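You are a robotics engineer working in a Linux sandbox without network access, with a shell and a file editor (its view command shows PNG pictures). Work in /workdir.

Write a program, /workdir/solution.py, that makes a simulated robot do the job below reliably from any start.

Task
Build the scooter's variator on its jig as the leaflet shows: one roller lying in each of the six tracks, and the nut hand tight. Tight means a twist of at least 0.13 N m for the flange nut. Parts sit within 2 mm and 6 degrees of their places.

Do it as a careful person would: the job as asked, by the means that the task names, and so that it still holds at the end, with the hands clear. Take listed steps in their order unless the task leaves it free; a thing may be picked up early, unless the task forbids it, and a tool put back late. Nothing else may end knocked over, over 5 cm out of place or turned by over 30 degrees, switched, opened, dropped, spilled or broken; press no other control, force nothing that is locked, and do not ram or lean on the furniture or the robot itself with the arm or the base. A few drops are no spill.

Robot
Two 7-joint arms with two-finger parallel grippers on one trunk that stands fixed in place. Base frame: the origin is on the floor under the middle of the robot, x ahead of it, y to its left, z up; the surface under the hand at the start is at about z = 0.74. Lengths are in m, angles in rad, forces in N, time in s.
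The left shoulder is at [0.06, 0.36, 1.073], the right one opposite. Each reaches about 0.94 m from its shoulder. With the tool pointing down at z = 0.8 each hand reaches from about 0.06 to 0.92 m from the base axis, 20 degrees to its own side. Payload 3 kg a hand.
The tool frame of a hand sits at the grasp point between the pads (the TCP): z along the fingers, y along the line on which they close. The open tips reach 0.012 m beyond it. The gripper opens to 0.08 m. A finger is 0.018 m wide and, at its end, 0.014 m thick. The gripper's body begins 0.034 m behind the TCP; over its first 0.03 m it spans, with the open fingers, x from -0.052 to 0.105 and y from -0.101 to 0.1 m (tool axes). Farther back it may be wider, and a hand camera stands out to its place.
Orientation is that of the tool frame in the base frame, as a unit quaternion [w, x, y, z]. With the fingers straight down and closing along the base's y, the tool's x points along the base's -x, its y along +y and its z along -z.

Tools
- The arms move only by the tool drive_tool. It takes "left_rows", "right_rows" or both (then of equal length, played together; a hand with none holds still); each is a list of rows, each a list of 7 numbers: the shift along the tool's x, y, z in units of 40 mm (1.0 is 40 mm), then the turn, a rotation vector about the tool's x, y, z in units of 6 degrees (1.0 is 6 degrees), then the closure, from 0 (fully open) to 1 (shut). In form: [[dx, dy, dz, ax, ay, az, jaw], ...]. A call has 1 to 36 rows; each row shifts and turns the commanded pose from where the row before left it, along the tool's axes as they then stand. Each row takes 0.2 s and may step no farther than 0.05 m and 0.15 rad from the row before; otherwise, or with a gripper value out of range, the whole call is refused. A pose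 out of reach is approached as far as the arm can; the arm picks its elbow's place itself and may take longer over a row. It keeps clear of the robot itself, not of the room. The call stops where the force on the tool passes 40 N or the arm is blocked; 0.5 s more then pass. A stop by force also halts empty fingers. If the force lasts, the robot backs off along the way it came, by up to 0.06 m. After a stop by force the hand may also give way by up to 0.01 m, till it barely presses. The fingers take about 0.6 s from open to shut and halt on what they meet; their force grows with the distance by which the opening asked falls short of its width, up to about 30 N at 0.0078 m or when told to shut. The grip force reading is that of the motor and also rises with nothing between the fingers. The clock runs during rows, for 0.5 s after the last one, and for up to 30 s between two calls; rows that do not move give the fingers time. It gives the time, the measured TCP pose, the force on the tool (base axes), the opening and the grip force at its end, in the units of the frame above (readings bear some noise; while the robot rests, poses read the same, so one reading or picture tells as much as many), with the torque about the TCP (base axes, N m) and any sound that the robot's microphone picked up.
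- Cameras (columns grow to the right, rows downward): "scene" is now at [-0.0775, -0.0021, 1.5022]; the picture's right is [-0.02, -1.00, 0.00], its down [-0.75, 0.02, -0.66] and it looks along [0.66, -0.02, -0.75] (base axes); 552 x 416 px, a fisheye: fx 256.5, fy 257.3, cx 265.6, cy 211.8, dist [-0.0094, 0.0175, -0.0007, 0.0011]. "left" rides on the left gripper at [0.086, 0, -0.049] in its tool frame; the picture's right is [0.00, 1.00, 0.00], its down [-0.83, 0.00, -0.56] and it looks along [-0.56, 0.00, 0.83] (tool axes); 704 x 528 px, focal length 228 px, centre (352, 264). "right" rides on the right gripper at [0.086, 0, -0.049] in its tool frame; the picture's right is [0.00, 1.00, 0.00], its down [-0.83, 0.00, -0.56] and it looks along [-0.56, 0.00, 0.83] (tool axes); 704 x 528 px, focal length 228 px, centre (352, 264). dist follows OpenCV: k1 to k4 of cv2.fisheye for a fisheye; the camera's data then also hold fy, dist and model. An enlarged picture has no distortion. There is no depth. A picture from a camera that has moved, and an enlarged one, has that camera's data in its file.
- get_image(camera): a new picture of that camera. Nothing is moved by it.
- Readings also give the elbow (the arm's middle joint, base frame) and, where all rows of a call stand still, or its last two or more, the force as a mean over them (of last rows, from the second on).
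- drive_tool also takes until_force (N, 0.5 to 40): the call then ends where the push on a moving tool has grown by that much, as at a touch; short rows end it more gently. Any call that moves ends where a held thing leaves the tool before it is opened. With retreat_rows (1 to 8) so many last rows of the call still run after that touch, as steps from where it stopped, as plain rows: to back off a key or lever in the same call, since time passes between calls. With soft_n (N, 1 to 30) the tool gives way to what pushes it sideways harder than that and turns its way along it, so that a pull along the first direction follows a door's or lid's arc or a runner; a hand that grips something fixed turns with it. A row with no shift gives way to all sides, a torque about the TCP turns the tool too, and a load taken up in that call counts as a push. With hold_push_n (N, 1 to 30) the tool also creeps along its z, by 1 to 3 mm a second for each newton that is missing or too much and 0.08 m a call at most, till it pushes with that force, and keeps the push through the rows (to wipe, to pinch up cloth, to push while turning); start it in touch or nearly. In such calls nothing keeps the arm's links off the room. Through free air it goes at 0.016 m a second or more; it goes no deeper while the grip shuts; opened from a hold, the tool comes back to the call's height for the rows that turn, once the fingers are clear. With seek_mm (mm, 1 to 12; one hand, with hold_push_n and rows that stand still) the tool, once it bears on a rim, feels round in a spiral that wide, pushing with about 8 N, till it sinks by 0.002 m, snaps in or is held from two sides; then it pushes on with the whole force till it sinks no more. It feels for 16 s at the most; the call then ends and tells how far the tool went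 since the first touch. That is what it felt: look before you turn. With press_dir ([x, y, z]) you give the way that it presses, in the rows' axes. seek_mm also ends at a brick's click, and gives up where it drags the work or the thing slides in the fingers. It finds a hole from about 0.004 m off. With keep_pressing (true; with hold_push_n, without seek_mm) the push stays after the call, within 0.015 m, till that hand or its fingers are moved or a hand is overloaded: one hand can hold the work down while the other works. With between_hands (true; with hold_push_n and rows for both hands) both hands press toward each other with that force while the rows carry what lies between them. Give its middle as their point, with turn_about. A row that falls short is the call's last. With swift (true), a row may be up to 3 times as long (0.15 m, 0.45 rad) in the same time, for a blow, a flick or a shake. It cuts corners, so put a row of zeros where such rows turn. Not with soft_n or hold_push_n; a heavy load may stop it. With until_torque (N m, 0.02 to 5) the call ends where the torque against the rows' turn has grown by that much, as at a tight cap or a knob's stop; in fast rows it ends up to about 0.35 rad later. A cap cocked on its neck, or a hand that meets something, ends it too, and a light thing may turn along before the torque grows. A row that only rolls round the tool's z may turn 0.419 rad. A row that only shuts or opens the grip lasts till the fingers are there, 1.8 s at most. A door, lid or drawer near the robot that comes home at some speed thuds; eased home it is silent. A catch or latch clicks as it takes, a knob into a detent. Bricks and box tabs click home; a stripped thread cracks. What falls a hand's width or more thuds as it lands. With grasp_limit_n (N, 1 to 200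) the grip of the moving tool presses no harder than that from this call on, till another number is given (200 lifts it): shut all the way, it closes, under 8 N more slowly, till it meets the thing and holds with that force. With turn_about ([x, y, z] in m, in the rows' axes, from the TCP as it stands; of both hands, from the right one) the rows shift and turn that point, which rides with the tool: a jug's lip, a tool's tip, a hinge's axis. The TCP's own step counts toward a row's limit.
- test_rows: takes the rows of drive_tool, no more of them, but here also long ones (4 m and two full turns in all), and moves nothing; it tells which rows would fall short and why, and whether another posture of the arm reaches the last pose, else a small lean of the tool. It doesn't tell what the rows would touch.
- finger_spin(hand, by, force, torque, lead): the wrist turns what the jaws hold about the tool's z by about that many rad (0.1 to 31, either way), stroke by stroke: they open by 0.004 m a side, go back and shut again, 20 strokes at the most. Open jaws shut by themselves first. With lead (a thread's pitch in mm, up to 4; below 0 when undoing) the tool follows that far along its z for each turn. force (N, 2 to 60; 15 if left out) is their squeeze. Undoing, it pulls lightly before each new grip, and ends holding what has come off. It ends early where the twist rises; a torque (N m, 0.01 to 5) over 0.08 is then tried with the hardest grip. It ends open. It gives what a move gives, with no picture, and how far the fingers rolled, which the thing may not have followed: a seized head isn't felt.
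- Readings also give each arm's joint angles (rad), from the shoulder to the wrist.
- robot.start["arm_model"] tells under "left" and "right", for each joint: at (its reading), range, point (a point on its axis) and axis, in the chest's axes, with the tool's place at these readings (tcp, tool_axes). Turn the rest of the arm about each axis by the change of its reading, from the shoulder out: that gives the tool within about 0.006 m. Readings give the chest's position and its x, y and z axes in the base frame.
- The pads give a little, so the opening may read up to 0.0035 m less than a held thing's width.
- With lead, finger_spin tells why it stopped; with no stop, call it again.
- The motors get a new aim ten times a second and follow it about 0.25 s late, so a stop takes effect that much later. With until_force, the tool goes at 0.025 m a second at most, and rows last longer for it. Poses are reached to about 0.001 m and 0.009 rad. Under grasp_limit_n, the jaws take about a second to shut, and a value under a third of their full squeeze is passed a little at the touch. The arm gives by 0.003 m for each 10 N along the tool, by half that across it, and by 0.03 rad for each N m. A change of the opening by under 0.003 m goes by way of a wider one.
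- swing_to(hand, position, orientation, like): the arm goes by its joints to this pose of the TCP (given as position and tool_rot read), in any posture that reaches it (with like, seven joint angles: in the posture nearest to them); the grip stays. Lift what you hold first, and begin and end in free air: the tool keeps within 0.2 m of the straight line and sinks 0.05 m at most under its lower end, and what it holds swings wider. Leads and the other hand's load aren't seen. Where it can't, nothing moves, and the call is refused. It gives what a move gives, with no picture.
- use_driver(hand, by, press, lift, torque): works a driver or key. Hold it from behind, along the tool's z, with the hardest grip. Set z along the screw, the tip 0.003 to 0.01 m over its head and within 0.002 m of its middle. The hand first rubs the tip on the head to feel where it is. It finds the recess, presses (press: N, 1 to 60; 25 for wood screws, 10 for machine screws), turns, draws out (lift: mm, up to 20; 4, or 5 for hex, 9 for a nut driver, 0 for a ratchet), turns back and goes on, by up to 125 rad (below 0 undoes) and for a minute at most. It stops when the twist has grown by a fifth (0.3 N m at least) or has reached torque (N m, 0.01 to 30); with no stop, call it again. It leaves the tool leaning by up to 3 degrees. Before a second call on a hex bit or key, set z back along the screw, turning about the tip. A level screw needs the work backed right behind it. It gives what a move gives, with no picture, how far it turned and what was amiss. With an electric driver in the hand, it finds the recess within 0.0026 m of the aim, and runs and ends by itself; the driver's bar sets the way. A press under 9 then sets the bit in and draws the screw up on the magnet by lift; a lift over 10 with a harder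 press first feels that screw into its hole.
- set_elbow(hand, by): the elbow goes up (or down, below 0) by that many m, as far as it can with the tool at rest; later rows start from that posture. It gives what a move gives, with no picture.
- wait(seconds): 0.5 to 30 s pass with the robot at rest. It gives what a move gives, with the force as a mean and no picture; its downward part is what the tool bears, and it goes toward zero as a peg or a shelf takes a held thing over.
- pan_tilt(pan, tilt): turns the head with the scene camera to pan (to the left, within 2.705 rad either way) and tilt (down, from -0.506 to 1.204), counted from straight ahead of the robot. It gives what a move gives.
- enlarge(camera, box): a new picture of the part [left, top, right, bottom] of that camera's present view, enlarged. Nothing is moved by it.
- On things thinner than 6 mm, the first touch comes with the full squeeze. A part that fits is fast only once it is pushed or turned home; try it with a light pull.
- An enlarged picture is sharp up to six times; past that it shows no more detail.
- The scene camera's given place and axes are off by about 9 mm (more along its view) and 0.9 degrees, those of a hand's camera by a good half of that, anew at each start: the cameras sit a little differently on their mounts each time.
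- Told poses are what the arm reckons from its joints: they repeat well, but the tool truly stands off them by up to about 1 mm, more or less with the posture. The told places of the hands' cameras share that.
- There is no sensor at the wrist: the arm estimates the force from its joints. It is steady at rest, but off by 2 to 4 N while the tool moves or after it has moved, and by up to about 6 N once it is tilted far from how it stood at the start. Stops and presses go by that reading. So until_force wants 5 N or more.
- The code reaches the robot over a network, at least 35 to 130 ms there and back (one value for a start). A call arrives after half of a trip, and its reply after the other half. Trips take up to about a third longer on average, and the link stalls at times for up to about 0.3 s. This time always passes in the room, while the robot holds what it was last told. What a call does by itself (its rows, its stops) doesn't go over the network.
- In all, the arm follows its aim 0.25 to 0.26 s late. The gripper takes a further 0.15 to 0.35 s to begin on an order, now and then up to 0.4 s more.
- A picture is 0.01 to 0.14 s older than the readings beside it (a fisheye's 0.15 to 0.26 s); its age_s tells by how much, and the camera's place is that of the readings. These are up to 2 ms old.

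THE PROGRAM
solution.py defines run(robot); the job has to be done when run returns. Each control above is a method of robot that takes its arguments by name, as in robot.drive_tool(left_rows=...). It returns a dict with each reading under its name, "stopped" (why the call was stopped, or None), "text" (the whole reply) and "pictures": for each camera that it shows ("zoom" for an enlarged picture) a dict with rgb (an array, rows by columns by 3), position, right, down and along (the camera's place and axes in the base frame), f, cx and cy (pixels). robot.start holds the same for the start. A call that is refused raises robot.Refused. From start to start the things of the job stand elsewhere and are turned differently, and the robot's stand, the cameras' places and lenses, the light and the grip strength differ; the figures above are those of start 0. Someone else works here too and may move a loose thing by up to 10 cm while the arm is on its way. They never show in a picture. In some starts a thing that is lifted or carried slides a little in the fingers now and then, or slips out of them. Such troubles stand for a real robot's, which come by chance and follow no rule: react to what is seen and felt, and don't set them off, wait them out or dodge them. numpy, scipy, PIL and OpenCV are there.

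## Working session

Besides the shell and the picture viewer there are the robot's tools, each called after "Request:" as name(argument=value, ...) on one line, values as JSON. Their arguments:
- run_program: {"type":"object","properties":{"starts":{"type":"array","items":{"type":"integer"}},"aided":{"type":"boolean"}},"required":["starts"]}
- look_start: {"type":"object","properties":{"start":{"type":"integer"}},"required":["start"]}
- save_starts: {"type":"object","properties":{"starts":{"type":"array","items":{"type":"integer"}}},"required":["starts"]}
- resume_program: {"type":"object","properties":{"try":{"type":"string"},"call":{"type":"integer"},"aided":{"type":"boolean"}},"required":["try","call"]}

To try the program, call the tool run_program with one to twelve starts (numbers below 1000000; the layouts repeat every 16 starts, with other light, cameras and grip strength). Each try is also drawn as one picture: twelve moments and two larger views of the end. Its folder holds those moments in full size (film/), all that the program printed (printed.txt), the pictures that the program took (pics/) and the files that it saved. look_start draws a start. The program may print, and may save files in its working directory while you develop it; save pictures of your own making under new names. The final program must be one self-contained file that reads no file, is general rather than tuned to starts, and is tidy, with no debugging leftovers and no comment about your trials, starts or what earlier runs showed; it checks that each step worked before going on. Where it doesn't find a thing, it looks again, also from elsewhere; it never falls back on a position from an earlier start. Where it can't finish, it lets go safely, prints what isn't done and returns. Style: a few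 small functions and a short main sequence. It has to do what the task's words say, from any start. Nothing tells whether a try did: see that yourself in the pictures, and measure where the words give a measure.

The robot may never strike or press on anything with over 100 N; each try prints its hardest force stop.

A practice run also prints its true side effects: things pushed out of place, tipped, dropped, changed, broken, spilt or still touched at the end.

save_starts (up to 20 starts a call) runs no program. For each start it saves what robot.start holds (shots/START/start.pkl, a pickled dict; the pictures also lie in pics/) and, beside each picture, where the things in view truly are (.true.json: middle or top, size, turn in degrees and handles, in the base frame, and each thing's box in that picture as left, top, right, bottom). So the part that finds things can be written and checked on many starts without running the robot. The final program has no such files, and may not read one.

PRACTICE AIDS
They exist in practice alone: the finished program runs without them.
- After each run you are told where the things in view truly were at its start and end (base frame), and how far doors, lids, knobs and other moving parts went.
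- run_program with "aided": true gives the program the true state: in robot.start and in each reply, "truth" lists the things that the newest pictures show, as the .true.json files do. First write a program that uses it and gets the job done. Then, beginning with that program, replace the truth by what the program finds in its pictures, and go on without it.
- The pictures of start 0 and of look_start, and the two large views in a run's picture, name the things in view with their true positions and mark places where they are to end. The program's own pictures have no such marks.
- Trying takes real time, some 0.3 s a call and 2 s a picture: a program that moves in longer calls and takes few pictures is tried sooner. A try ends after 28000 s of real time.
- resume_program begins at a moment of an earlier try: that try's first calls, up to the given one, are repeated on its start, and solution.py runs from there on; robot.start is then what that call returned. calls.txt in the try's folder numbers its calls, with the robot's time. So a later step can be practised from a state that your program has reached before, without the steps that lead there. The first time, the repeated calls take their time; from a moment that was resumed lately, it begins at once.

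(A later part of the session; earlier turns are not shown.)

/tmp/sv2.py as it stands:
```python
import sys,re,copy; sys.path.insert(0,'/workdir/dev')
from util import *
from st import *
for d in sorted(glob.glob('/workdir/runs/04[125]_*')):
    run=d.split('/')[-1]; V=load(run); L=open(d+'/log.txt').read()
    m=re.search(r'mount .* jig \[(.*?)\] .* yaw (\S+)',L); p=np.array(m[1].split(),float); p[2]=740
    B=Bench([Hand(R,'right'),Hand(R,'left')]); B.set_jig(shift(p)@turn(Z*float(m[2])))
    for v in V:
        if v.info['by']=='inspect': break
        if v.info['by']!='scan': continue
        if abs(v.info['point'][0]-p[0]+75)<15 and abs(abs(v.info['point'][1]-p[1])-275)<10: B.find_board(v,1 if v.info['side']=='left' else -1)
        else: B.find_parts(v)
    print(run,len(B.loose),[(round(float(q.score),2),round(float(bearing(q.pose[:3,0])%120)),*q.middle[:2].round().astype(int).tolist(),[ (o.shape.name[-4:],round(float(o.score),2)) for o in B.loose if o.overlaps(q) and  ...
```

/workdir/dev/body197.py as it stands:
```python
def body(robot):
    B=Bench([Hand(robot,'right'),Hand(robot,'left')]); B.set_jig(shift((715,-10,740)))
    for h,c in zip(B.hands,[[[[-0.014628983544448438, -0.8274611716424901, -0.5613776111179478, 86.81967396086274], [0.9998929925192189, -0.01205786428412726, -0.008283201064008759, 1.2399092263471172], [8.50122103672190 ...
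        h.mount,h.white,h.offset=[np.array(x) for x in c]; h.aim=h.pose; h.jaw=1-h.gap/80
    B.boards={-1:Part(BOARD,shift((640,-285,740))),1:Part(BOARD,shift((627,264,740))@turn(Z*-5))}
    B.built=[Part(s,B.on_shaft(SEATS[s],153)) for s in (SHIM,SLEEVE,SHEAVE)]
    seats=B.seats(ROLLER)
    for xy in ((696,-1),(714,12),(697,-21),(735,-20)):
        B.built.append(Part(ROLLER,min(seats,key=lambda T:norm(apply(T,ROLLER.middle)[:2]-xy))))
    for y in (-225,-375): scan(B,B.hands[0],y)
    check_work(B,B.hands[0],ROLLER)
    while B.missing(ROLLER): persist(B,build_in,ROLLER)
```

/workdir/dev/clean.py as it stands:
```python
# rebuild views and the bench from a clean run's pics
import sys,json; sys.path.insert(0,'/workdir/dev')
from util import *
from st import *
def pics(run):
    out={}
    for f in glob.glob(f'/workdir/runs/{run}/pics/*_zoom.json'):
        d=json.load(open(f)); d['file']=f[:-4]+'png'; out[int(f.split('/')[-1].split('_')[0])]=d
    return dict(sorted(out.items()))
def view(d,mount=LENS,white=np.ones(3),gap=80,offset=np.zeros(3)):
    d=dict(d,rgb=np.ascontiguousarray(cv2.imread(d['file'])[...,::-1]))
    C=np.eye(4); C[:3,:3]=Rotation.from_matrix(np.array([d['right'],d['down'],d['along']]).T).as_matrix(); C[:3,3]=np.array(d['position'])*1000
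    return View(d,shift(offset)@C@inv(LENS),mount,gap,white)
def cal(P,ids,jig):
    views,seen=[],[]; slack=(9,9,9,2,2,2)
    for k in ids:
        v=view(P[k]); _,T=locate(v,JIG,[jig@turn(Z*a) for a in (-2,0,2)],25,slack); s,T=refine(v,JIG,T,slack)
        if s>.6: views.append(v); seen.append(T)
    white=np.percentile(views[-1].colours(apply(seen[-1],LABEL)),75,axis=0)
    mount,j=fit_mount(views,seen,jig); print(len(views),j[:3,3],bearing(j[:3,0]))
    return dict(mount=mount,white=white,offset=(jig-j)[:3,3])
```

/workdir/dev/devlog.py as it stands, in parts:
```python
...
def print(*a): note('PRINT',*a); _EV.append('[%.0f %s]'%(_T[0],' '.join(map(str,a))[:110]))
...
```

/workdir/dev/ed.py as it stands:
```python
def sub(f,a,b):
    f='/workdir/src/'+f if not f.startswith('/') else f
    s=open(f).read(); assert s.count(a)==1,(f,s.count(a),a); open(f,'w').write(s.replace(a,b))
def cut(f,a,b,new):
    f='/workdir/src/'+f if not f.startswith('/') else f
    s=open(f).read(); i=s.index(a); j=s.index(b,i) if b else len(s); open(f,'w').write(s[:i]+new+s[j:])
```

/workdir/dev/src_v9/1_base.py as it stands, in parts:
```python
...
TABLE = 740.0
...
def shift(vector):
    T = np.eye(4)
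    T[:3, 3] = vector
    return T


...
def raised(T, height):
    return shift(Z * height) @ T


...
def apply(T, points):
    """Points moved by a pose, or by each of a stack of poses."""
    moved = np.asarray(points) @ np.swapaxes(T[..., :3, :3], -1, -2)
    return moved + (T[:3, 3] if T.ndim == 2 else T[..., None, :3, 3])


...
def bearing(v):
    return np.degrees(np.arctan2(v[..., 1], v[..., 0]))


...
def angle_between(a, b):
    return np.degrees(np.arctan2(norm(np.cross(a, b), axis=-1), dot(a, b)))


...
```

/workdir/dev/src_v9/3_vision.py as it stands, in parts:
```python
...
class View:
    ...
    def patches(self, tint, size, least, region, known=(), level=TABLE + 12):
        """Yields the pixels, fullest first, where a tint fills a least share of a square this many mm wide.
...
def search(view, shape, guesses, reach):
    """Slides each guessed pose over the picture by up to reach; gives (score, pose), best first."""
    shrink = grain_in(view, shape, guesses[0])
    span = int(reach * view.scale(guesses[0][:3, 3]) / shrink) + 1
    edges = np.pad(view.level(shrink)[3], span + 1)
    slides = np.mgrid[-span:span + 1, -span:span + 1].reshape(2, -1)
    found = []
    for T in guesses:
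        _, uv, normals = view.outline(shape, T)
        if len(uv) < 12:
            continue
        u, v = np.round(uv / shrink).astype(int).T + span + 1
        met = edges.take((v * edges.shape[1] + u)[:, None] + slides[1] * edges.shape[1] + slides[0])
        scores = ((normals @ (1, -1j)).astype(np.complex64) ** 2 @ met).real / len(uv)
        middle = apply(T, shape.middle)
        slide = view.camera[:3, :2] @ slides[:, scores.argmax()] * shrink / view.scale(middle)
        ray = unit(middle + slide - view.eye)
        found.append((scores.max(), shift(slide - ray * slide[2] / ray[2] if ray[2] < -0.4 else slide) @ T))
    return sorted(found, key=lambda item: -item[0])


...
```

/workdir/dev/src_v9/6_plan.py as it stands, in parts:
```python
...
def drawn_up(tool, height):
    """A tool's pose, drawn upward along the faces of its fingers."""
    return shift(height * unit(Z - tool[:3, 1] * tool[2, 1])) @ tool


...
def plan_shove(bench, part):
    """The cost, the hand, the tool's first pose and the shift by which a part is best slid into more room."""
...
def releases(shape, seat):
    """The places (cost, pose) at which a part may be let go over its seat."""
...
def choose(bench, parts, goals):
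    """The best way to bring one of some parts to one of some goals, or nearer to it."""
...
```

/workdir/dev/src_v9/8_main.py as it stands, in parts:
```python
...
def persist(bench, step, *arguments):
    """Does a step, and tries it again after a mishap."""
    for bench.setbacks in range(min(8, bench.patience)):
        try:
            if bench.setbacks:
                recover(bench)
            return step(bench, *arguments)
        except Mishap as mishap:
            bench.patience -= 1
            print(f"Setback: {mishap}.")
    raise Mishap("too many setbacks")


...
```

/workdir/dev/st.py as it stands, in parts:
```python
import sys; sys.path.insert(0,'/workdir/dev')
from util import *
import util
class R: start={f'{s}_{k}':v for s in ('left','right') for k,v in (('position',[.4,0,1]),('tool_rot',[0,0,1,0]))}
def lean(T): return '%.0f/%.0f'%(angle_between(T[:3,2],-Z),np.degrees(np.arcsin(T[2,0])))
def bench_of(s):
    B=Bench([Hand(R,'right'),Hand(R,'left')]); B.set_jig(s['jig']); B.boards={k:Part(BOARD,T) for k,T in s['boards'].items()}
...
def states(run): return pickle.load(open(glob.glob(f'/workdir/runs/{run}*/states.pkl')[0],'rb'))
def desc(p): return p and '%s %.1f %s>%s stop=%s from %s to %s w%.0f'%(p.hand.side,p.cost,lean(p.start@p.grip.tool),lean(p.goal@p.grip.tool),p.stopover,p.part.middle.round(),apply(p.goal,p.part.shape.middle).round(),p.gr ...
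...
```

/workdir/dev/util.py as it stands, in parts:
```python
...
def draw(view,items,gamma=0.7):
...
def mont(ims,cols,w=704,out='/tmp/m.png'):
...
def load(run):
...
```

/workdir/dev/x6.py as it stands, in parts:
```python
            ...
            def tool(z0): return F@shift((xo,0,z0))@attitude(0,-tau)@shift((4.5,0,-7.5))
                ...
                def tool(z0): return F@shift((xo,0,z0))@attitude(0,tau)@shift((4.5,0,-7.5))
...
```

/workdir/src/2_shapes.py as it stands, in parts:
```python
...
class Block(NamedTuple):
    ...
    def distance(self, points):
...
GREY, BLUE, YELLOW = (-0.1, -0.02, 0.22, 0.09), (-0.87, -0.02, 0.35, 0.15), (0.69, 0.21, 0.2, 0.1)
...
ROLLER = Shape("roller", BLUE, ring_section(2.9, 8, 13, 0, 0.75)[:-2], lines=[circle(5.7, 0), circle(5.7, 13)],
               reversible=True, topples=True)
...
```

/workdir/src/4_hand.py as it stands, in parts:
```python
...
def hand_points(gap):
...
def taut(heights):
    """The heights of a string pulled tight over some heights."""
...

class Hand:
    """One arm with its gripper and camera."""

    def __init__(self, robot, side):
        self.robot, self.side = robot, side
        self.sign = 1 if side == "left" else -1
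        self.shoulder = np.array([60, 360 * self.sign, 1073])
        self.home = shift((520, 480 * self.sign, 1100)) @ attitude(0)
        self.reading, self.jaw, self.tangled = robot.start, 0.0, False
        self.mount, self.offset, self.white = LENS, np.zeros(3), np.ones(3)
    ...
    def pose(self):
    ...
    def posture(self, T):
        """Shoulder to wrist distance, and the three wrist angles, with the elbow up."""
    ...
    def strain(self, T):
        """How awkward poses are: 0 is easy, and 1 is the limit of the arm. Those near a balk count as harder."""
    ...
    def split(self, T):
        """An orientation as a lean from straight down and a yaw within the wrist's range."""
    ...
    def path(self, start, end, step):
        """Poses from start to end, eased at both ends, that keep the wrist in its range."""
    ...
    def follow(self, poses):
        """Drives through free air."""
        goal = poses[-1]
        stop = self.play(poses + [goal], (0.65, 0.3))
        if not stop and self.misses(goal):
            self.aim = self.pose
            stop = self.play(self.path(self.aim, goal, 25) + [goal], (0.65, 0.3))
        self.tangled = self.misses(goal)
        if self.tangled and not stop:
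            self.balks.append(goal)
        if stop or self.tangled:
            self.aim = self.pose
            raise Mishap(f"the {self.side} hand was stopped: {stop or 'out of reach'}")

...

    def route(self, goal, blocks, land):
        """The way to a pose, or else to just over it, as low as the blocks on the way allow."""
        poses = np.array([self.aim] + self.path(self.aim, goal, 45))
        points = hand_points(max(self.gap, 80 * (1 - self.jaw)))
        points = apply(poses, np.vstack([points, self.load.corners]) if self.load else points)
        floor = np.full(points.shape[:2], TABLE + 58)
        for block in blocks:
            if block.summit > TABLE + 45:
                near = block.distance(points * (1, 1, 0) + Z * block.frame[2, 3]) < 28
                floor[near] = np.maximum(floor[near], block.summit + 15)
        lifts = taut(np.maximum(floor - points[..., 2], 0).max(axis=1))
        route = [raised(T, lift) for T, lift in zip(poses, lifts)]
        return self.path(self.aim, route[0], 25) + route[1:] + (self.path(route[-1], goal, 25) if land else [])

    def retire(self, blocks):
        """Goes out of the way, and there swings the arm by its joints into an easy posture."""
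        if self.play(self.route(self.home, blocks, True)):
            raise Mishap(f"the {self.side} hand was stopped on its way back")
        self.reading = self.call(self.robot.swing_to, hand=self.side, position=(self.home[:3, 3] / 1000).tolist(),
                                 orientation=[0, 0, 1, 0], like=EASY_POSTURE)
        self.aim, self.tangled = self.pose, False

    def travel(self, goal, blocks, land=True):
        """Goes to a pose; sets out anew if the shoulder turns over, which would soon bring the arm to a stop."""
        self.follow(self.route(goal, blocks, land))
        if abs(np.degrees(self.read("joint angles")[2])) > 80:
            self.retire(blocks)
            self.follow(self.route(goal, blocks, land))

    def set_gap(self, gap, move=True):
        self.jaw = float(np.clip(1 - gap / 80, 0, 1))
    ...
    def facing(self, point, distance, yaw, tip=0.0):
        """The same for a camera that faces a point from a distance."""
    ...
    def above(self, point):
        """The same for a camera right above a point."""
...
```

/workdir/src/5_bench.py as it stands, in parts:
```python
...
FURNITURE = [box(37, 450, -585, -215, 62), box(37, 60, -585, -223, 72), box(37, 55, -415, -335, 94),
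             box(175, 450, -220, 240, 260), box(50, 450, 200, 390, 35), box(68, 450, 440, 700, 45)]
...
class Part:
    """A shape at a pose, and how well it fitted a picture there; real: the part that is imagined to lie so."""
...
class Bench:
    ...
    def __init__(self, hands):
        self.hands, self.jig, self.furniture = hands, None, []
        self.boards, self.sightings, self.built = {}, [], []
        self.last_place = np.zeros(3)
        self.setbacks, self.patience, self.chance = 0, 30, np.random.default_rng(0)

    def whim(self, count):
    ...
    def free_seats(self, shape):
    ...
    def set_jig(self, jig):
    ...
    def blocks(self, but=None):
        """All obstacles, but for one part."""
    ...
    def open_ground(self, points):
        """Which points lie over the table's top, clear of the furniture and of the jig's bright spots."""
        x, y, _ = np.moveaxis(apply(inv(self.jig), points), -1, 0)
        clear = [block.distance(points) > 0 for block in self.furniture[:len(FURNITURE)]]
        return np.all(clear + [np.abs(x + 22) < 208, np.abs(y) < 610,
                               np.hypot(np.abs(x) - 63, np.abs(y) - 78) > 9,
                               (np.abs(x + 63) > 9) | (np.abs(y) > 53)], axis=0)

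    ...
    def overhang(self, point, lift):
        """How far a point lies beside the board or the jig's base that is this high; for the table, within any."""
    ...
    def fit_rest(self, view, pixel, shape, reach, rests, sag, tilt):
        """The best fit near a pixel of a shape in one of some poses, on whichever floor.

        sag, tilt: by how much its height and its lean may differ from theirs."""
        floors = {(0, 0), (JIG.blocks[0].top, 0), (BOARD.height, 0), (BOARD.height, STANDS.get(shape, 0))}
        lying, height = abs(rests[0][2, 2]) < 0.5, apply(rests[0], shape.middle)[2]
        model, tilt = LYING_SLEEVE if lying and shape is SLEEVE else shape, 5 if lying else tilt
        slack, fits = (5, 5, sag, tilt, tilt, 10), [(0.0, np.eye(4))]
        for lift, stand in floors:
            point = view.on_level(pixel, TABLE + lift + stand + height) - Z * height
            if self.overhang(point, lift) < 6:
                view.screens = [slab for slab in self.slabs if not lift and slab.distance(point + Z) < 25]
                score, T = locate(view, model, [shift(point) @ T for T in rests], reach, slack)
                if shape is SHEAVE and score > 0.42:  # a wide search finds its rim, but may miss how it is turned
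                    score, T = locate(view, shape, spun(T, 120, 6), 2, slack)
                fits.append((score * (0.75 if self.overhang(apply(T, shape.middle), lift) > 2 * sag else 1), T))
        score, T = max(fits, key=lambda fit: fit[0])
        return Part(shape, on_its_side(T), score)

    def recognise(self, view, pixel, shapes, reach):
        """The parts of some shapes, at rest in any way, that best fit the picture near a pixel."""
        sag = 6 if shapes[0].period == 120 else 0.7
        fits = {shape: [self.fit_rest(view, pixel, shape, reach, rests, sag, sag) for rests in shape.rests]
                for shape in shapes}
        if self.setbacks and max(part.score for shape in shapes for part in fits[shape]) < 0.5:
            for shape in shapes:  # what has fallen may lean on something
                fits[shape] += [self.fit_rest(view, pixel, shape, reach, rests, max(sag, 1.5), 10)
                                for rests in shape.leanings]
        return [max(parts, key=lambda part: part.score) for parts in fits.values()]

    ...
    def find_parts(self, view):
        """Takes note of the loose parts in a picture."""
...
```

```bash
cd /workdir && export OMP_NUM_THREADS=1 && python3 - <<'EOF'
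import sys; sys.path.insert(0,'dev')
from ed import sub,cut
sub('4_hand.py','''        if self.tangled and not stop:
            self.balks.append(goal)
''','')
cut('4_hand.py','    def route(','    def retire(','''    def route(self, goal, blocks, land):
        """The way to a pose, or else to just by it: as low as the blocks allow, and in front of the tall ones."""
        poses = np.array([self.aim] + self.path(self.aim, goal, 45))
        points = hand_points(max(self.gap, 80 * (1 - self.jaw)))
        points = apply(poses, np.vstack([points, self.load.corners]) if self.load else points)
        tall = [block for block in blocks if block.summit > TABLE + 200]
        backs = taut(10.0 * np.argmax([rises(points - X * back, tall) < 65 for back in range(0, 200, 10)], axis=0))
        lifts = taut(rises(points - X * backs[:, None, None], blocks))
        route = [shift(Z * lift - X * back) @ T for T, lift, back in zip(poses, lifts, backs)]
        landing = self.path(raised(goal, lifts[-1]), goal, 25) if land else []
        return self.path(self.aim, raised(self.aim, lifts[0]), 25) + route[1:] + landing

''')
sub('4_hand.py','''class Hand:
''','''def rises(points, blocks):
    """How far each of some sets of points has to rise to pass well over the table and some blocks."""
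    floor = np.full(points.shape[:2], TABLE + 58)
    for block in blocks:
        if block.summit > TABLE + 45:
            near = block.distance(points * (1, 1, 0) + Z * block.frame[2, 3]) < 28
            floor[near] = np.maximum(floor[near], block.summit + 15)
    return np.maximum(floor - points[..., 2], 0).max(axis=1)


class Hand:
''')
sub('4_hand.py','''        self.follow(self.route(goal, blocks, land))
        if abs(''','''        try:
            self.follow(self.route(goal, blocks, land))
        finally:
            if self.tangled:
                self.balks.append(goal)
        if abs(''')
EOF
cat > /tmp/r1.py <<'EOF'
import sys; sys.path.insert(0,'/workdir/dev')
from clean import *
S=states('048_start197'); B=bench_of(S[0]); V=load('048_start197')
for h in B.hands: h.reading=dict(h.reading,right_width=.024,left_width=.024); h.jaw=.7
parts=[p for p in B.loose if p.shape is ROLLER]
goals=[pl for seat in B.free_seats(ROLLER) for pl in releases(ROLLER,seat)]
p=choose(B,parts,goals); print(desc(p)); h=p.hand; h.aim=V[6].tool
for g,land in ((p.start@p.grip.tool@shift(-Z*60),False),(h.above(p.part.middle),False),(drawn_up(p.start@p.grip.tool,35),True)):
    r=np.array(h.route(g,B.blocks(),land)); print(g[:3,3],g[:3,2]); print(r[:,:3,3].round().T,h.strain(r).round(2)); h.aim=r[-1]
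# normal flow: how often are poses pulled back?
for jx in (665,715,765,815,865):
  for jy in (-160,-10,41):
    B.set_jig(shift((jx,jy,740))); B.built=[];B.sightings=[];B.boards={}
    for h in B.hands:
        h.reading=dict(h.reading,right_width=.08,left_width=.08); h.jaw=0; h.aim=h.home; point=apply(B.jig,Z*40); out=[]
        gs=[h.facing(point,d,bearing(point-h.shoulder)+h.sign*yaw,tip) for yaw,tip,d in ((-170, 25, 220), (-110, 0, 200), (-50, 15, 260), (90, 10, 200), (30, -20, 200),(0, 0, 200))]+[h.above(point+Z*32)]
        for g in gs:
            r=h.route(g,B.blocks(),False); out.append((r[-1]-g)[[0,2],3].round().astype(int).tolist()); h.aim=r[-1]
        if np.abs(out).max()>0: print(jx,jy,h.side,out)
ims=[]
for v in V[:7]: ims.append(draw(v,[]))
mont(ims[:6],3,460)
EOF
python3 /tmp/r1.py
```

```text
right 36.9 47/45>41/41 stop=True from [ 759. -212.  748.] to [575.   5. 748.] w17
[ 765.89 -163.52  803.05] [-0.07 -0.73 -0.68]
[[ 628.  629.  632.  637.  642.  648.  655.  662.  670.  678.  686.  695.  703.  710.  718.  725.  731.  736.  740.  743.  746.]
 [  -7.  -11.  -15.  -21.  -28.  -36.  -45.  -55.  -65.  -75.  -85.  -96. -106. -116. -126. -135. -143. -150. -156. -160. -164.]
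 [ 959.  957.  954.  949.  943.  936.  928.  919.  910.  901.  892.  882.  873.  864.  855.  847.  840.  834.  829.  826.  822.]] [0.   0.   0.   0.   0.   0.   0.   0.   0.   0.   0.02 0.13 0.24 0.35 0.45 0.55 0.64 0.71 0.77 0.82 0.86]
[ 748.67 -156.23  824.46] [ 0.09 -0.41 -0.91]
[[ 746.  746.  747.  748.  748.  749.]
 [-164. -163. -161. -159. -157. -156.]
 [ 822.  823.  823.  824.  824.  824.]] [0.86 0.72 0.47 0.18 0.06 0.05]
[ 767.89 -206.64  796.48] [-0.07 -0.73 -0.68]
[[ 749.  746.  746.  746.  745.  748.  768.  768.  768.]
 [-156. -163. -175. -188. -200. -207. -207. -207. -207.]
 [ 824.  831.  834.  837.  841.  847.  833.  811.  796.]] [0.05 0.07 0.09 0.24 0.41 0.54 0.86 0.9  0.93]
```

View /tmp/m.png

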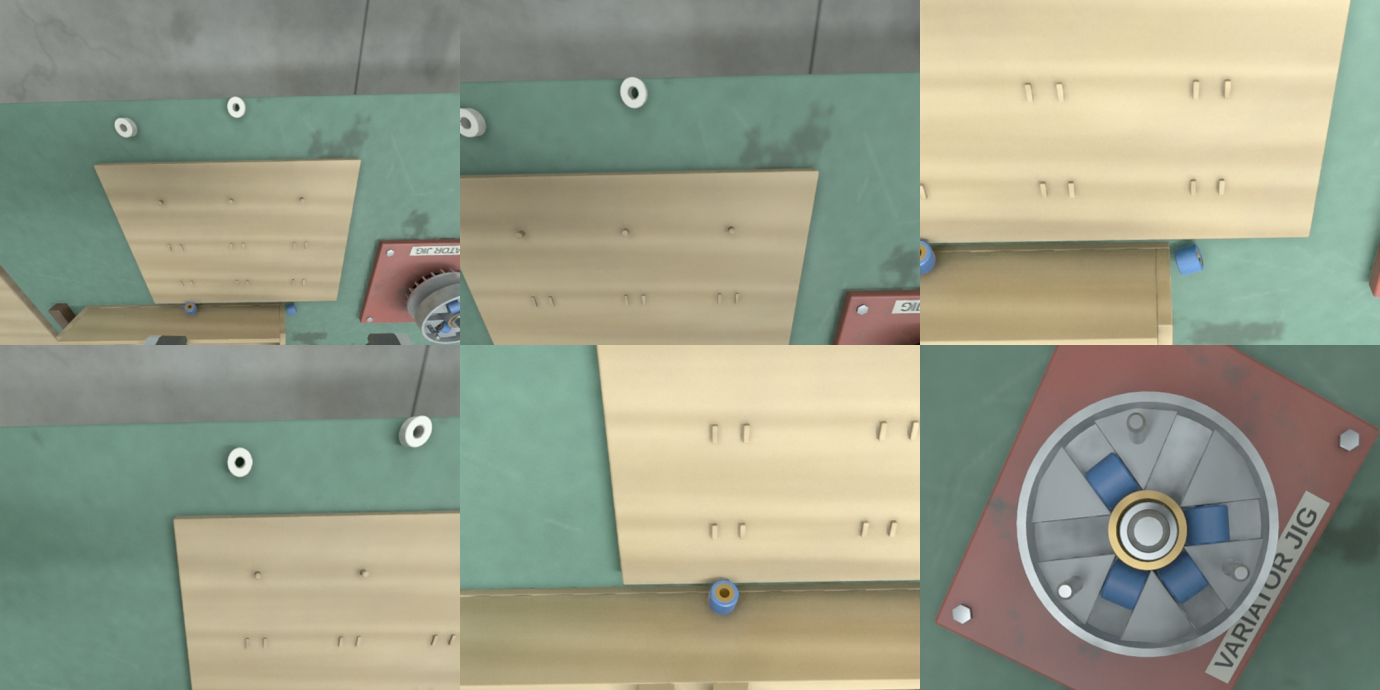

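```bash
cd /workdir && export OMP_NUM_THREADS=1 && cat > /tmp/r2.py <<'EOF'
import sys; sys.path.insert(0,'/workdir/dev')
from clean import *
S=states('048_start197'); V=load('048_start197'); ims=[]
for sb in (0,1):
    B=bench_of(S[0]); B.sightings=[]; B.setbacks=sb; v=V[4]
    for px in v.patches(BLUE,15,.15,B.open_ground):
        p,=B.recognise(v,px,[ROLLER],9); print(sb,px,p.score,p.middle,p.pose[:3,2],B.open_ground(p.middle*(1,1,0)+Z*750))
    v.screens=[]; ims.append(draw(v,[(ROLLER,p.pose)])[250:450,270:536])
goals=[pl for seat in B.free_seats(ROLLER) for pl in releases(ROLLER,seat)]
B.sightings=[p]
pl=choose(B,[p],goals); print(desc(pl), pl and np.round(pl.hand.posture(pl.start@pl.grip.tool)))
cost,h,tool,way=plan_shove(B,p); print('  shove',cost,way,h and (h.side,lean(tool),np.round(h.posture(tool))))
mont(ims,2,600)
EOF
python3 /tmp/r2.py
```

```text
Traceback (most recent call last):
  File "/tmp/r2.py", line 8, in <module>
    v.screens=[]; ims.append(draw(v,[(ROLLER,p.pose)])[250:450,270:536])
                                             ^
NameError: name 'p' is not defined. Did you mean: 'np'?
```

View /tmp/m.png

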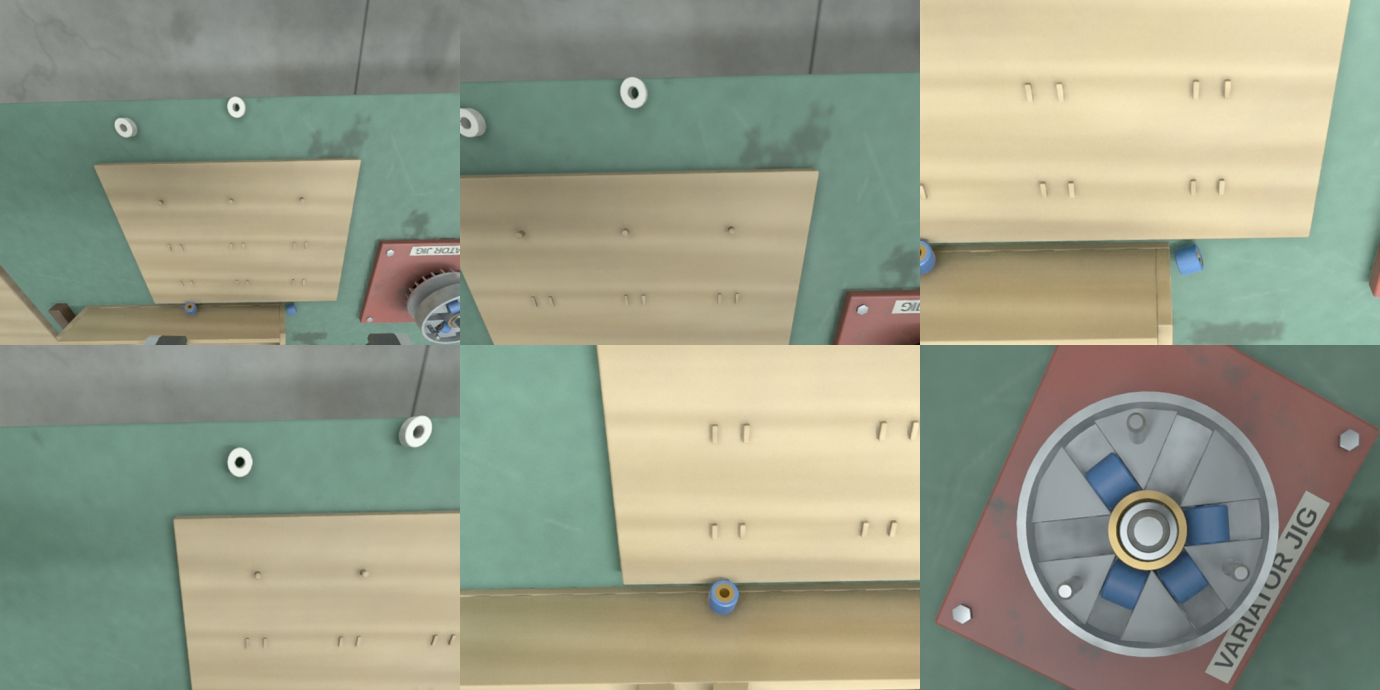

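```bash
cd /workdir && export OMP_NUM_THREADS=1 && python3 - <<'EOF'
import sys; sys.path.insert(0,'dev')
from ed import sub,cut
sub('5_bench.py','''        self.setbacks, self.patience, self.chance = 0, 30, np.random.default_rng(0)
''','''        self.setbacks, self.mishaps, self.chance = 0, 0, np.random.default_rng(0)  # in this step, and in all
''')
sub('5_bench.py','''        clear = [block.distance(points) > 0 for block in self.furniture[:len(FURNITURE)]]
''','''        leeway = X * 18 * bool(self.mishaps)  # what has fallen may lie right against the furniture
        clear = [block.distance(points - leeway) > 0 for block in self.furniture[:len(FURNITURE)]]
''')
sub('5_bench.py','if self.setbacks and max(','if self.mishaps and max(')
sub('8_main.py','min(8, bench.patience)','min(8, 30 - bench.mishaps)')
sub('8_main.py','bench.patience -= 1','bench.mishaps += 1')
EOF
grep -n patience src/*.py dev/*.py; sed -i 's/B.setbacks=sb;/B.mishaps=sb;/; s/^for sb in (0,1)/for sb in (1,1)/' /tmp/r2.py; python3 /tmp/r2.py
```

```text
dev/final_v7.py:750:        self.setbacks, self.patience, self.chance = 0, 30, np.random.default_rng(0)
dev/final_v7.py:1621:    for bench.setbacks in range(min(8, bench.patience)):
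dev/final_v7.py:1627:            bench.patience -= 1
1 [401.5 385.5] 0.5243336369630731 [ 753.93 -366.29  748.03] [-0.97  0.24  0.09] True
1 [401.5 385.5] 0.5243336369630731 [ 753.93 -366.29  748.03] [-0.97  0.24  0.09] True
None None
  shove inf None None
```

View /tmp/m.png

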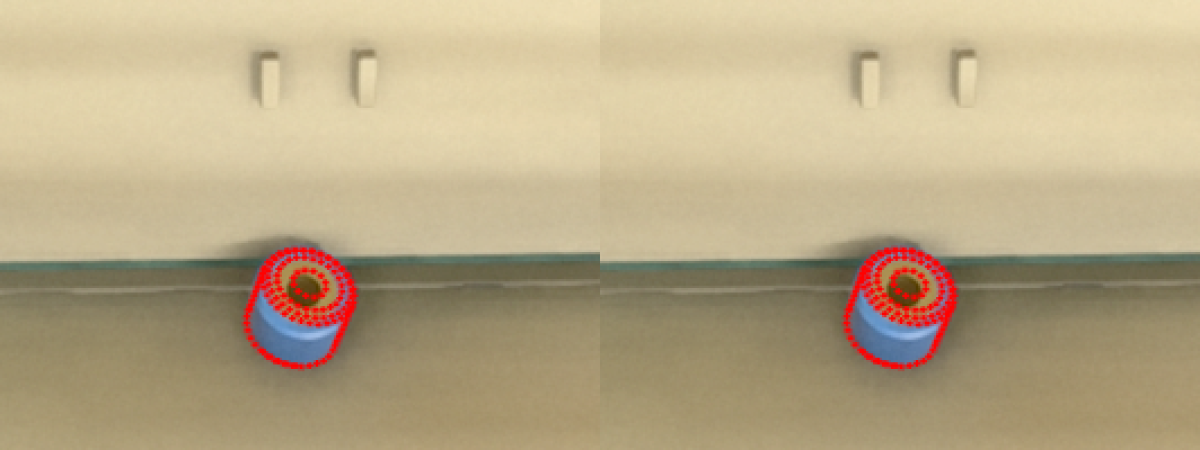

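```bash
cd /workdir && export OMP_NUM_THREADS=1 && python3 - <<'EOF'
import sys; sys.path.insert(0,'dev')
from ed import sub,cut
sub('5_bench.py','''                fits.append((score * (0.75 if self.overhang(apply(T, shape.middle), lift) > 2 * sag else 1), T))
''','''                middle = apply(T, shape.middle)
                if all(block.distance(middle) > 0 for block in self.furniture[:len(FURNITURE)]):
                    fits.append((score * (0.75 if self.overhang(middle, lift) > 2 * sag else 1), T))
''')
EOF
python3 /tmp/r2.py
cat > /tmp/reg.py <<'EOF'
# leaning/leeway on vs off, on logged scan and inspect views
import sys,re; sys.path.insert(0,'/workdir/dev')
from clean import *
n=0;t0=time.time()
for d in sorted(glob.glob('/workdir/runs/045_*')+glob.glob('/workdir/runs/042_*')[:6]):
    run=d.split('/')[-1]; V=load(run); S=states(run)
    for k,v in enumerate(V):
        if v.info['by'] not in('inspect',) and not (v.info['by']=='scan' and k%2): continue
        st=[s for s in S if s['t']<=v.info['time']]; st=st[-1] if st else S[0]
        if v.info['by']=='scan' and abs(v.info['point'][0]-st['jig'][0,3]+75)<15: continue
        out=[]
        for m in (0,1):
            B=bench_of(st); B.sightings=[]; B.mishaps=m; B.find_parts(v); out.append([(p.shape.name[-5:],round(float(p.score),2),*p.middle.round().astype(int).tolist(),int(angle_between(p.pose[:3,2],Z))) for p in B.loose])
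        n+=1
        if out[0]!=out[1]: print(run,k,v.info['by'],'-',[o for o in out[0] if o not in out[1]],'+',[o for o in out[1] if o not in out[0]],flush=True)
    if time.time()-t0>200: break
print(n,time.time()-t0)
EOF
timeout 400 python3 /tmp/reg.py
```

```text
1 [401.5 385.5] 0.6726831338714496 [ 748.52 -365.74  749.45] [-0.7  -0.04  0.71] True
1 [401.5 385.5] 0.6726831338714496 [ 748.52 -365.74  749.45] [-0.7  -0.04  0.71] True
None None
  shove inf None None
Traceback (most recent call last):
  File "/tmp/reg.py", line 6, in <module>
    run=d.split('/')[-1]; V=load(run); S=states(run)
                                         ~~~~~~^^^^^
  File "/workdir/dev/st.py", line 11, in states
    def states(run): return pickle.load(open(glob.glob(f'/workdir/runs/{run}*/states.pkl')[0],'rb'))
                                             ~~~~~~~~~~~~~~~~~~~~~~~~~~~~~~~~~~~~~~~~~~~~~^^^
IndexError: list index out of range
```

```bash
cd /workdir && export OMP_NUM_THREADS=1 && cat >> /tmp/r2.py <<'EOF'
p=Part(ROLLER,shift(np.array([743,-368,759])-p.middle)@p.pose,.6); B.sightings=[p]
pl=choose(B,[p],goals); print(desc(pl), pl and np.round(pl.hand.posture(pl.start@pl.grip.tool)))
cost,h,tool,way=plan_shove(B,p); print('  shove',cost,way,h and (h.side,lean(tool),np.round(h.posture(tool))))
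EOF
python3 /tmp/r2.py; sed -i "s#+glob.glob('/workdir/runs/042_\*')\[:6\]##" /tmp/reg.py; timeout 400 python3 /tmp/reg.py
```

```text
1 [401.5 385.5] 0.6726831338714496 [ 748.52 -365.74  749.45] [-0.7  -0.04  0.71] True
1 [401.5 385.5] 0.6726831338714496 [ 748.52 -365.74  749.45] [-0.7  -0.04  0.71] True
None None
  shove inf None None
right 30.0 15/15>43/42 stop=True from [ 743. -368.  759.] to [575.   5. 750.] w17 [ 556.    1.   15. -181.]
  shove inf None None
045_start173 59 scan - [] + [('e nut', 0.44, 927, 403, 753, 50)]
045_start173 145 scan - [] + [('e nut', 0.45, 927, 406, 753, 50)]
045_start173 231 scan - [] + [('e nut', 0.44, 927, 406, 753, 50)]
```

```bash
cd /workdir && export OMP_NUM_THREADS=1 && python3 - <<'EOF'
import sys; sys.path.insert(0,'dev')
from ed import sub,cut
sub('5_bench.py','''                fits[shape] += [self.fit_rest(view, pixel, shape, reach, rests, max(sag, 1.5), 10)
                                for rests in shape.leanings]
''','''                for rests in shape.leanings:
                    part = self.fit_rest(view, pixel, shape, reach, rests, max(sag, 2), 10)
                    fits[shape].append(Part(shape, part.pose, 0.85 * part.score))
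''')
EOF
sed -i 's/^    for y in (-225,-375)/    B.mishaps=1\n&/' dev/body197.py; python3 /tmp/r2.py | head -1; dev/mk.sh dev/body197.py
```

```text
1 [401.5 385.5] 0.5670410289694777 [ 748.65 -365.74  749.34] [-0.7  -0.04  0.71] True
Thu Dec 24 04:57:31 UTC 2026
```

Request:
resume_program(try="046_start197", call=213)

```text
start 197: the program ran to its end; ended at 591 s after 79 calls; force stops 0; side effects: none; picture: runs/049_start197/film.png
truly, at the start (base frame, m): dark shim middle [0.576, 0.369, 0.763], turned -95.0 degrees; steel sleeve middle [0.664, 0.109, 0.754], turned -98.0 degrees; sliding sheave middle [0.566, 0.456, 0.759], turned 163.0 degrees; ramp plate middle [0.658, 0.196, 0.77], turned -95.0 degrees; bright washer middle [0.565, 0.239, 0.763], turned -95.0 degrees; roller weight middle [0.618, -0.02, 0.748], turned -26.0 degrees; roller weight middle [0.548, -0.372, 0.76], turned -48.0 degrees; roller weight middle [0.648, -0.349, 0.76], turned 177.0 degrees; roller weight middle [0.75, -0.216, 0.748], turned -153.0 degrees; roller weight middle [0.507, -0.226, 0.748], turned 7.0 degrees; roller weight middle [0.71, -0.422, 0.76], turned 6.0 degrees; guide bush middle [0.493, -0.269, 0.747], turned 57.0 degrees; guide bush middle [0.499, -0.005, 0.747], turned -47.0 degrees; guide bush middle [0.507, -0.378, 0.747], turned -116.0 degrees; flange nut middle [0.705, 0.414, 0.75], turned 176.0 degrees; sheave board middle [0.627, 0.264, 0.753], turned -95.0 degrees
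truly, at the end (base frame, m): steel sleeve middle [0.715, -0.01, 0.803], turned -54.0 degrees; sliding sheave middle [0.715, -0.01, 0.808], turned 153.0 degrees; ramp plate middle [0.658, 0.196, 0.77], turned -95.0 degrees; bright washer middle [0.565, 0.239, 0.763], turned -95.0 degrees; roller weight middle [0.696, -0.001, 0.807], turned 152.0 degrees; roller weight middle [0.714, 0.011, 0.807], turned 94.0 degrees; roller weight middle [0.734, 0.001, 0.807], turned -149.0 degrees; roller weight middle [0.716, -0.031, 0.807], turned -86.0 degrees; roller weight middle [0.697, -0.021, 0.807], turned -148.0 degrees; roller weight middle [0.735, -0.02, 0.807], turned -26.0 degrees; guide bush middle [0.493, -0.269, 0.747], turned 57.0 degrees; guide bush middle [0.499, -0.005, 0.747], turned -47.0 degrees; guide bush middle [0.507, -0.378, 0.747], turned -116.0 degrees; flange nut middle [0.705, 0.414, 0.75], turned 176.0 degrees; variator jig middle [0.715, -0.01, 0.792], turned -90.0 degrees; roller board middle [0.64, -0.285, 0.749], turned -90.0 degrees
sim 590 real 297 cpu 24 stage-roller stage-roller stage-roller [512 Setback: the roller has slipped out of the fingers.] stage-roller
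```

```bash
cd /workdir && diff -r dev/src_v9 src | grep '^[<>]' | cut -c1-130 | head -150; cat src/[1-8]_*.py > solution.py && python3 -m py_compile solution.py && awk 'length>120' solution.py | wc -l; rm -rf dev/src_v10; cp -r src dev/src_v10
```

```text
>         self.leanings = [[self.resting(Z * -0.5, tilt, yaw) @ T for yaw in range(0, 360, 30)
>                           for T in spun(np.eye(4), period, 20)] for tilt in (20, 40)[:1 + (period < 120)]]
> def rises(points, blocks):
>     """How far each of some sets of points has to rise to pass well over the table and some blocks."""
>     floor = np.full(points.shape[:2], TABLE + 58)
>     for block in blocks:
>         if block.summit > TABLE + 45:
>             near = block.distance(points * (1, 1, 0) + Z * block.frame[2, 3]) < 28
>             floor[near] = np.maximum(floor[near], block.summit + 15)
>     return np.maximum(floor - points[..., 2], 0).max(axis=1)
> 
> 
>         self.balks = []  # the poses that it has failed to reach
<         """How awkward poses are: 0 is easy, and 1 is the limit of the arm."""
>         """How awkward poses are: 0 is easy, and 1 is the limit of the arm. Those near a balk count as harder."""
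<         return norm(np.maximum(parts, 0), 4, axis=0)
>         balks = sum(norm((T - balk) * (1, 1, 1, 0.007), axis=(-2, -1)) < 1 for balk in self.balks)
>         return norm(np.maximum(parts, 0), 4, axis=0) + 0.15 * balks
<         """The way to a pose, or else to just over it, as low as the blocks on the way allow."""
>         """The way to a pose, or else to just by it: as low as the blocks allow, and in front of the tall ones."""
<         floor = np.full(points.shape[:2], TABLE + 58)
<         for block in blocks:
<             if block.summit > TABLE + 45:
<                 near = block.distance(points * (1, 1, 0) + Z * block.frame[2, 3]) < 28
<                 floor[near] = np.maximum(floor[near], block.summit + 15)
<         lifts = taut(np.maximum(floor - points[..., 2], 0).max(axis=1))
<         route = [raised(T, lift) for T, lift in zip(poses, lifts)]
<         return self.path(self.aim, route[0], 25) + route[1:] + (self.path(route[-1], goal, 25) if land else [])
>         tall = [block for block in blocks if block.summit > TABLE + 200]
>         backs = taut(10.0 * np.argmax([rises(points - X * back, tall) < 65 for back in range(0, 200, 10)], axis=0))
>         lifts = taut(rises(points - X * backs[:, None, None], blocks))
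>         route = [shift(Z * lift - X * back) @ T for T, lift, back in zip(poses, lifts, backs)]
>         landing = self.path(raised(goal, lifts[-1]), goal, 25) if land else []
>         return self.path(self.aim, raised(self.aim, lifts[0]), 25) + route[1:] + landing
<         self.follow(self.route(goal, blocks, land))
>         try:
>             self.follow(self.route(goal, blocks, land))
>         finally:
>             if self.tangled:
>                 self.balks.append(goal)
<         self.setbacks, self.patience, self.chance = 0, 30, np.random.default_rng(0)
>         self.setbacks, self.mishaps, self.chance = 0, 0, np.random.default_rng(0)  # in this step, and in all
<         clear = [block.distance(points) > 0 for block in self.furniture[:len(FURNITURE)]]
>         leeway = X * 18 * bool(self.mishaps)  # what has fallen may lie right against the furniture
>         clear = [block.distance(points - leeway) > 0 for block in self.furniture[:len(FURNITURE)]]
<     def recognise(self, view, pixel, shape, reach):
<         """The part of a shape, at rest in any way, that best fits the picture near a pixel."""
<         sag = 6 if shape.period == 120 else 0.7
>     def fit_rest(self, view, pixel, shape, reach, rests, sag, tilt):
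>         """The best fit near a pixel of a shape in one of some poses, on whichever floor.
> 
>         sag, tilt: by how much its height and its lean may differ from theirs."""
<         fits = [(0.0, np.eye(4))]
<         for rests, (lift, stand) in itertools.product(shape.rests, floors):
<             lying, height = abs(rests[0][2, 2]) < 0.5, apply(rests[0], shape.middle)[2]
<             tilt, model = 5 if lying else sag, LYING_SLEEVE if lying and shape is SLEEVE else shape
>         lying, height = abs(rests[0][2, 2]) < 0.5, apply(rests[0], shape.middle)[2]
>         model, tilt = LYING_SLEEVE if lying and shape is SLEEVE else shape, 5 if lying else tilt
>         slack, fits = (5, 5, sag, tilt, tilt, 10), [(0.0, np.eye(4))]
>         for lift, stand in floors:
<                 slack = (5, 5, sag, tilt, tilt, 10)
<                 fits.append((score * (0.75 if self.overhang(apply(T, shape.middle), lift) > 2 * sag else 1), T))
>                 middle = apply(T, shape.middle)
>                 if all(block.distance(middle) > 0 for block in self.furniture[:len(FURNITURE)]):
>                     fits.append((score * (0.75 if self.overhang(middle, lift) > 2 * sag else 1), T))
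>     def recognise(self, view, pixel, shapes, reach):
>         """The parts of some shapes, at rest in any way, that best fit the picture near a pixel."""
>         sag = 6 if shapes[0].period == 120 else 0.7
>         fits = {shape: [self.fit_rest(view, pixel, shape, reach, rests, sag, sag) for rests in shape.rests]
>                 for shape in shapes}
>         if self.mishaps and max(part.score for shape in shapes for part in fits[shape]) < 0.5:
>             for shape in shapes:  # what has fallen may lean on something
>                 for rests in shape.leanings:
>                     part = self.fit_rest(view, pixel, shape, reach, rests, max(sag, 2), 10)
>                     fits[shape].append(Part(shape, part.pose, 0.85 * part.score))
>         return [max(parts, key=lambda part: part.score) for parts in fits.values()]
> 
<                 parts = [self.recognise(view, pixel, shape, reach) for shape in shapes]
<                 parts = [part for part in parts if part.score > (0.3 if part.shape is ROLLER else 0.42)]
>                 parts = [part for part in self.recognise(view, pixel, shapes, reach)
>                          if part.score > (0.3 if part.shape is ROLLER else 0.42)]
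<     for bench.setbacks in range(min(8, bench.patience)):
>     for bench.setbacks in range(min(8, 30 - bench.mishaps)):
<             bench.patience -= 1
>             bench.mishaps += 1
0
```

```bash
cd /workdir && export OMP_NUM_THREADS=1 && sed "s#04\[125\]_\*#045_*#" /tmp/sv2.py > /tmp/sv3.py && timeout 120 python3 /tmp/sv3.py
```

```text
045_start172 15 [(0.84, 60, 780, 185, [])]
045_start173 15 [(0.78, 26, 735, 362, [])]
045_start174 15 [(0.81, 60, 679, 185, [])]
045_start175 15 [(0.82, 60, 730, 335, [])]
045_start177 15 [(0.81, 60, 729, 336, [])]
045_start178 15 [(0.83, 83, 720, 380, [])]
045_start179 15 [(0.86, 60, 781, 335, [])]
045_start180 15 [(0.81, 51, 759, 487, [])]
045_start181 15 [(0.89, 73, 567, 456, [])]
045_start182 15 [(0.79, 11, 762, 335, [])]
045_start185 15 [(0.85, 77, 765, 463, [])]
045_start186 15 [(0.87, 60, 759, 222, [])]
```

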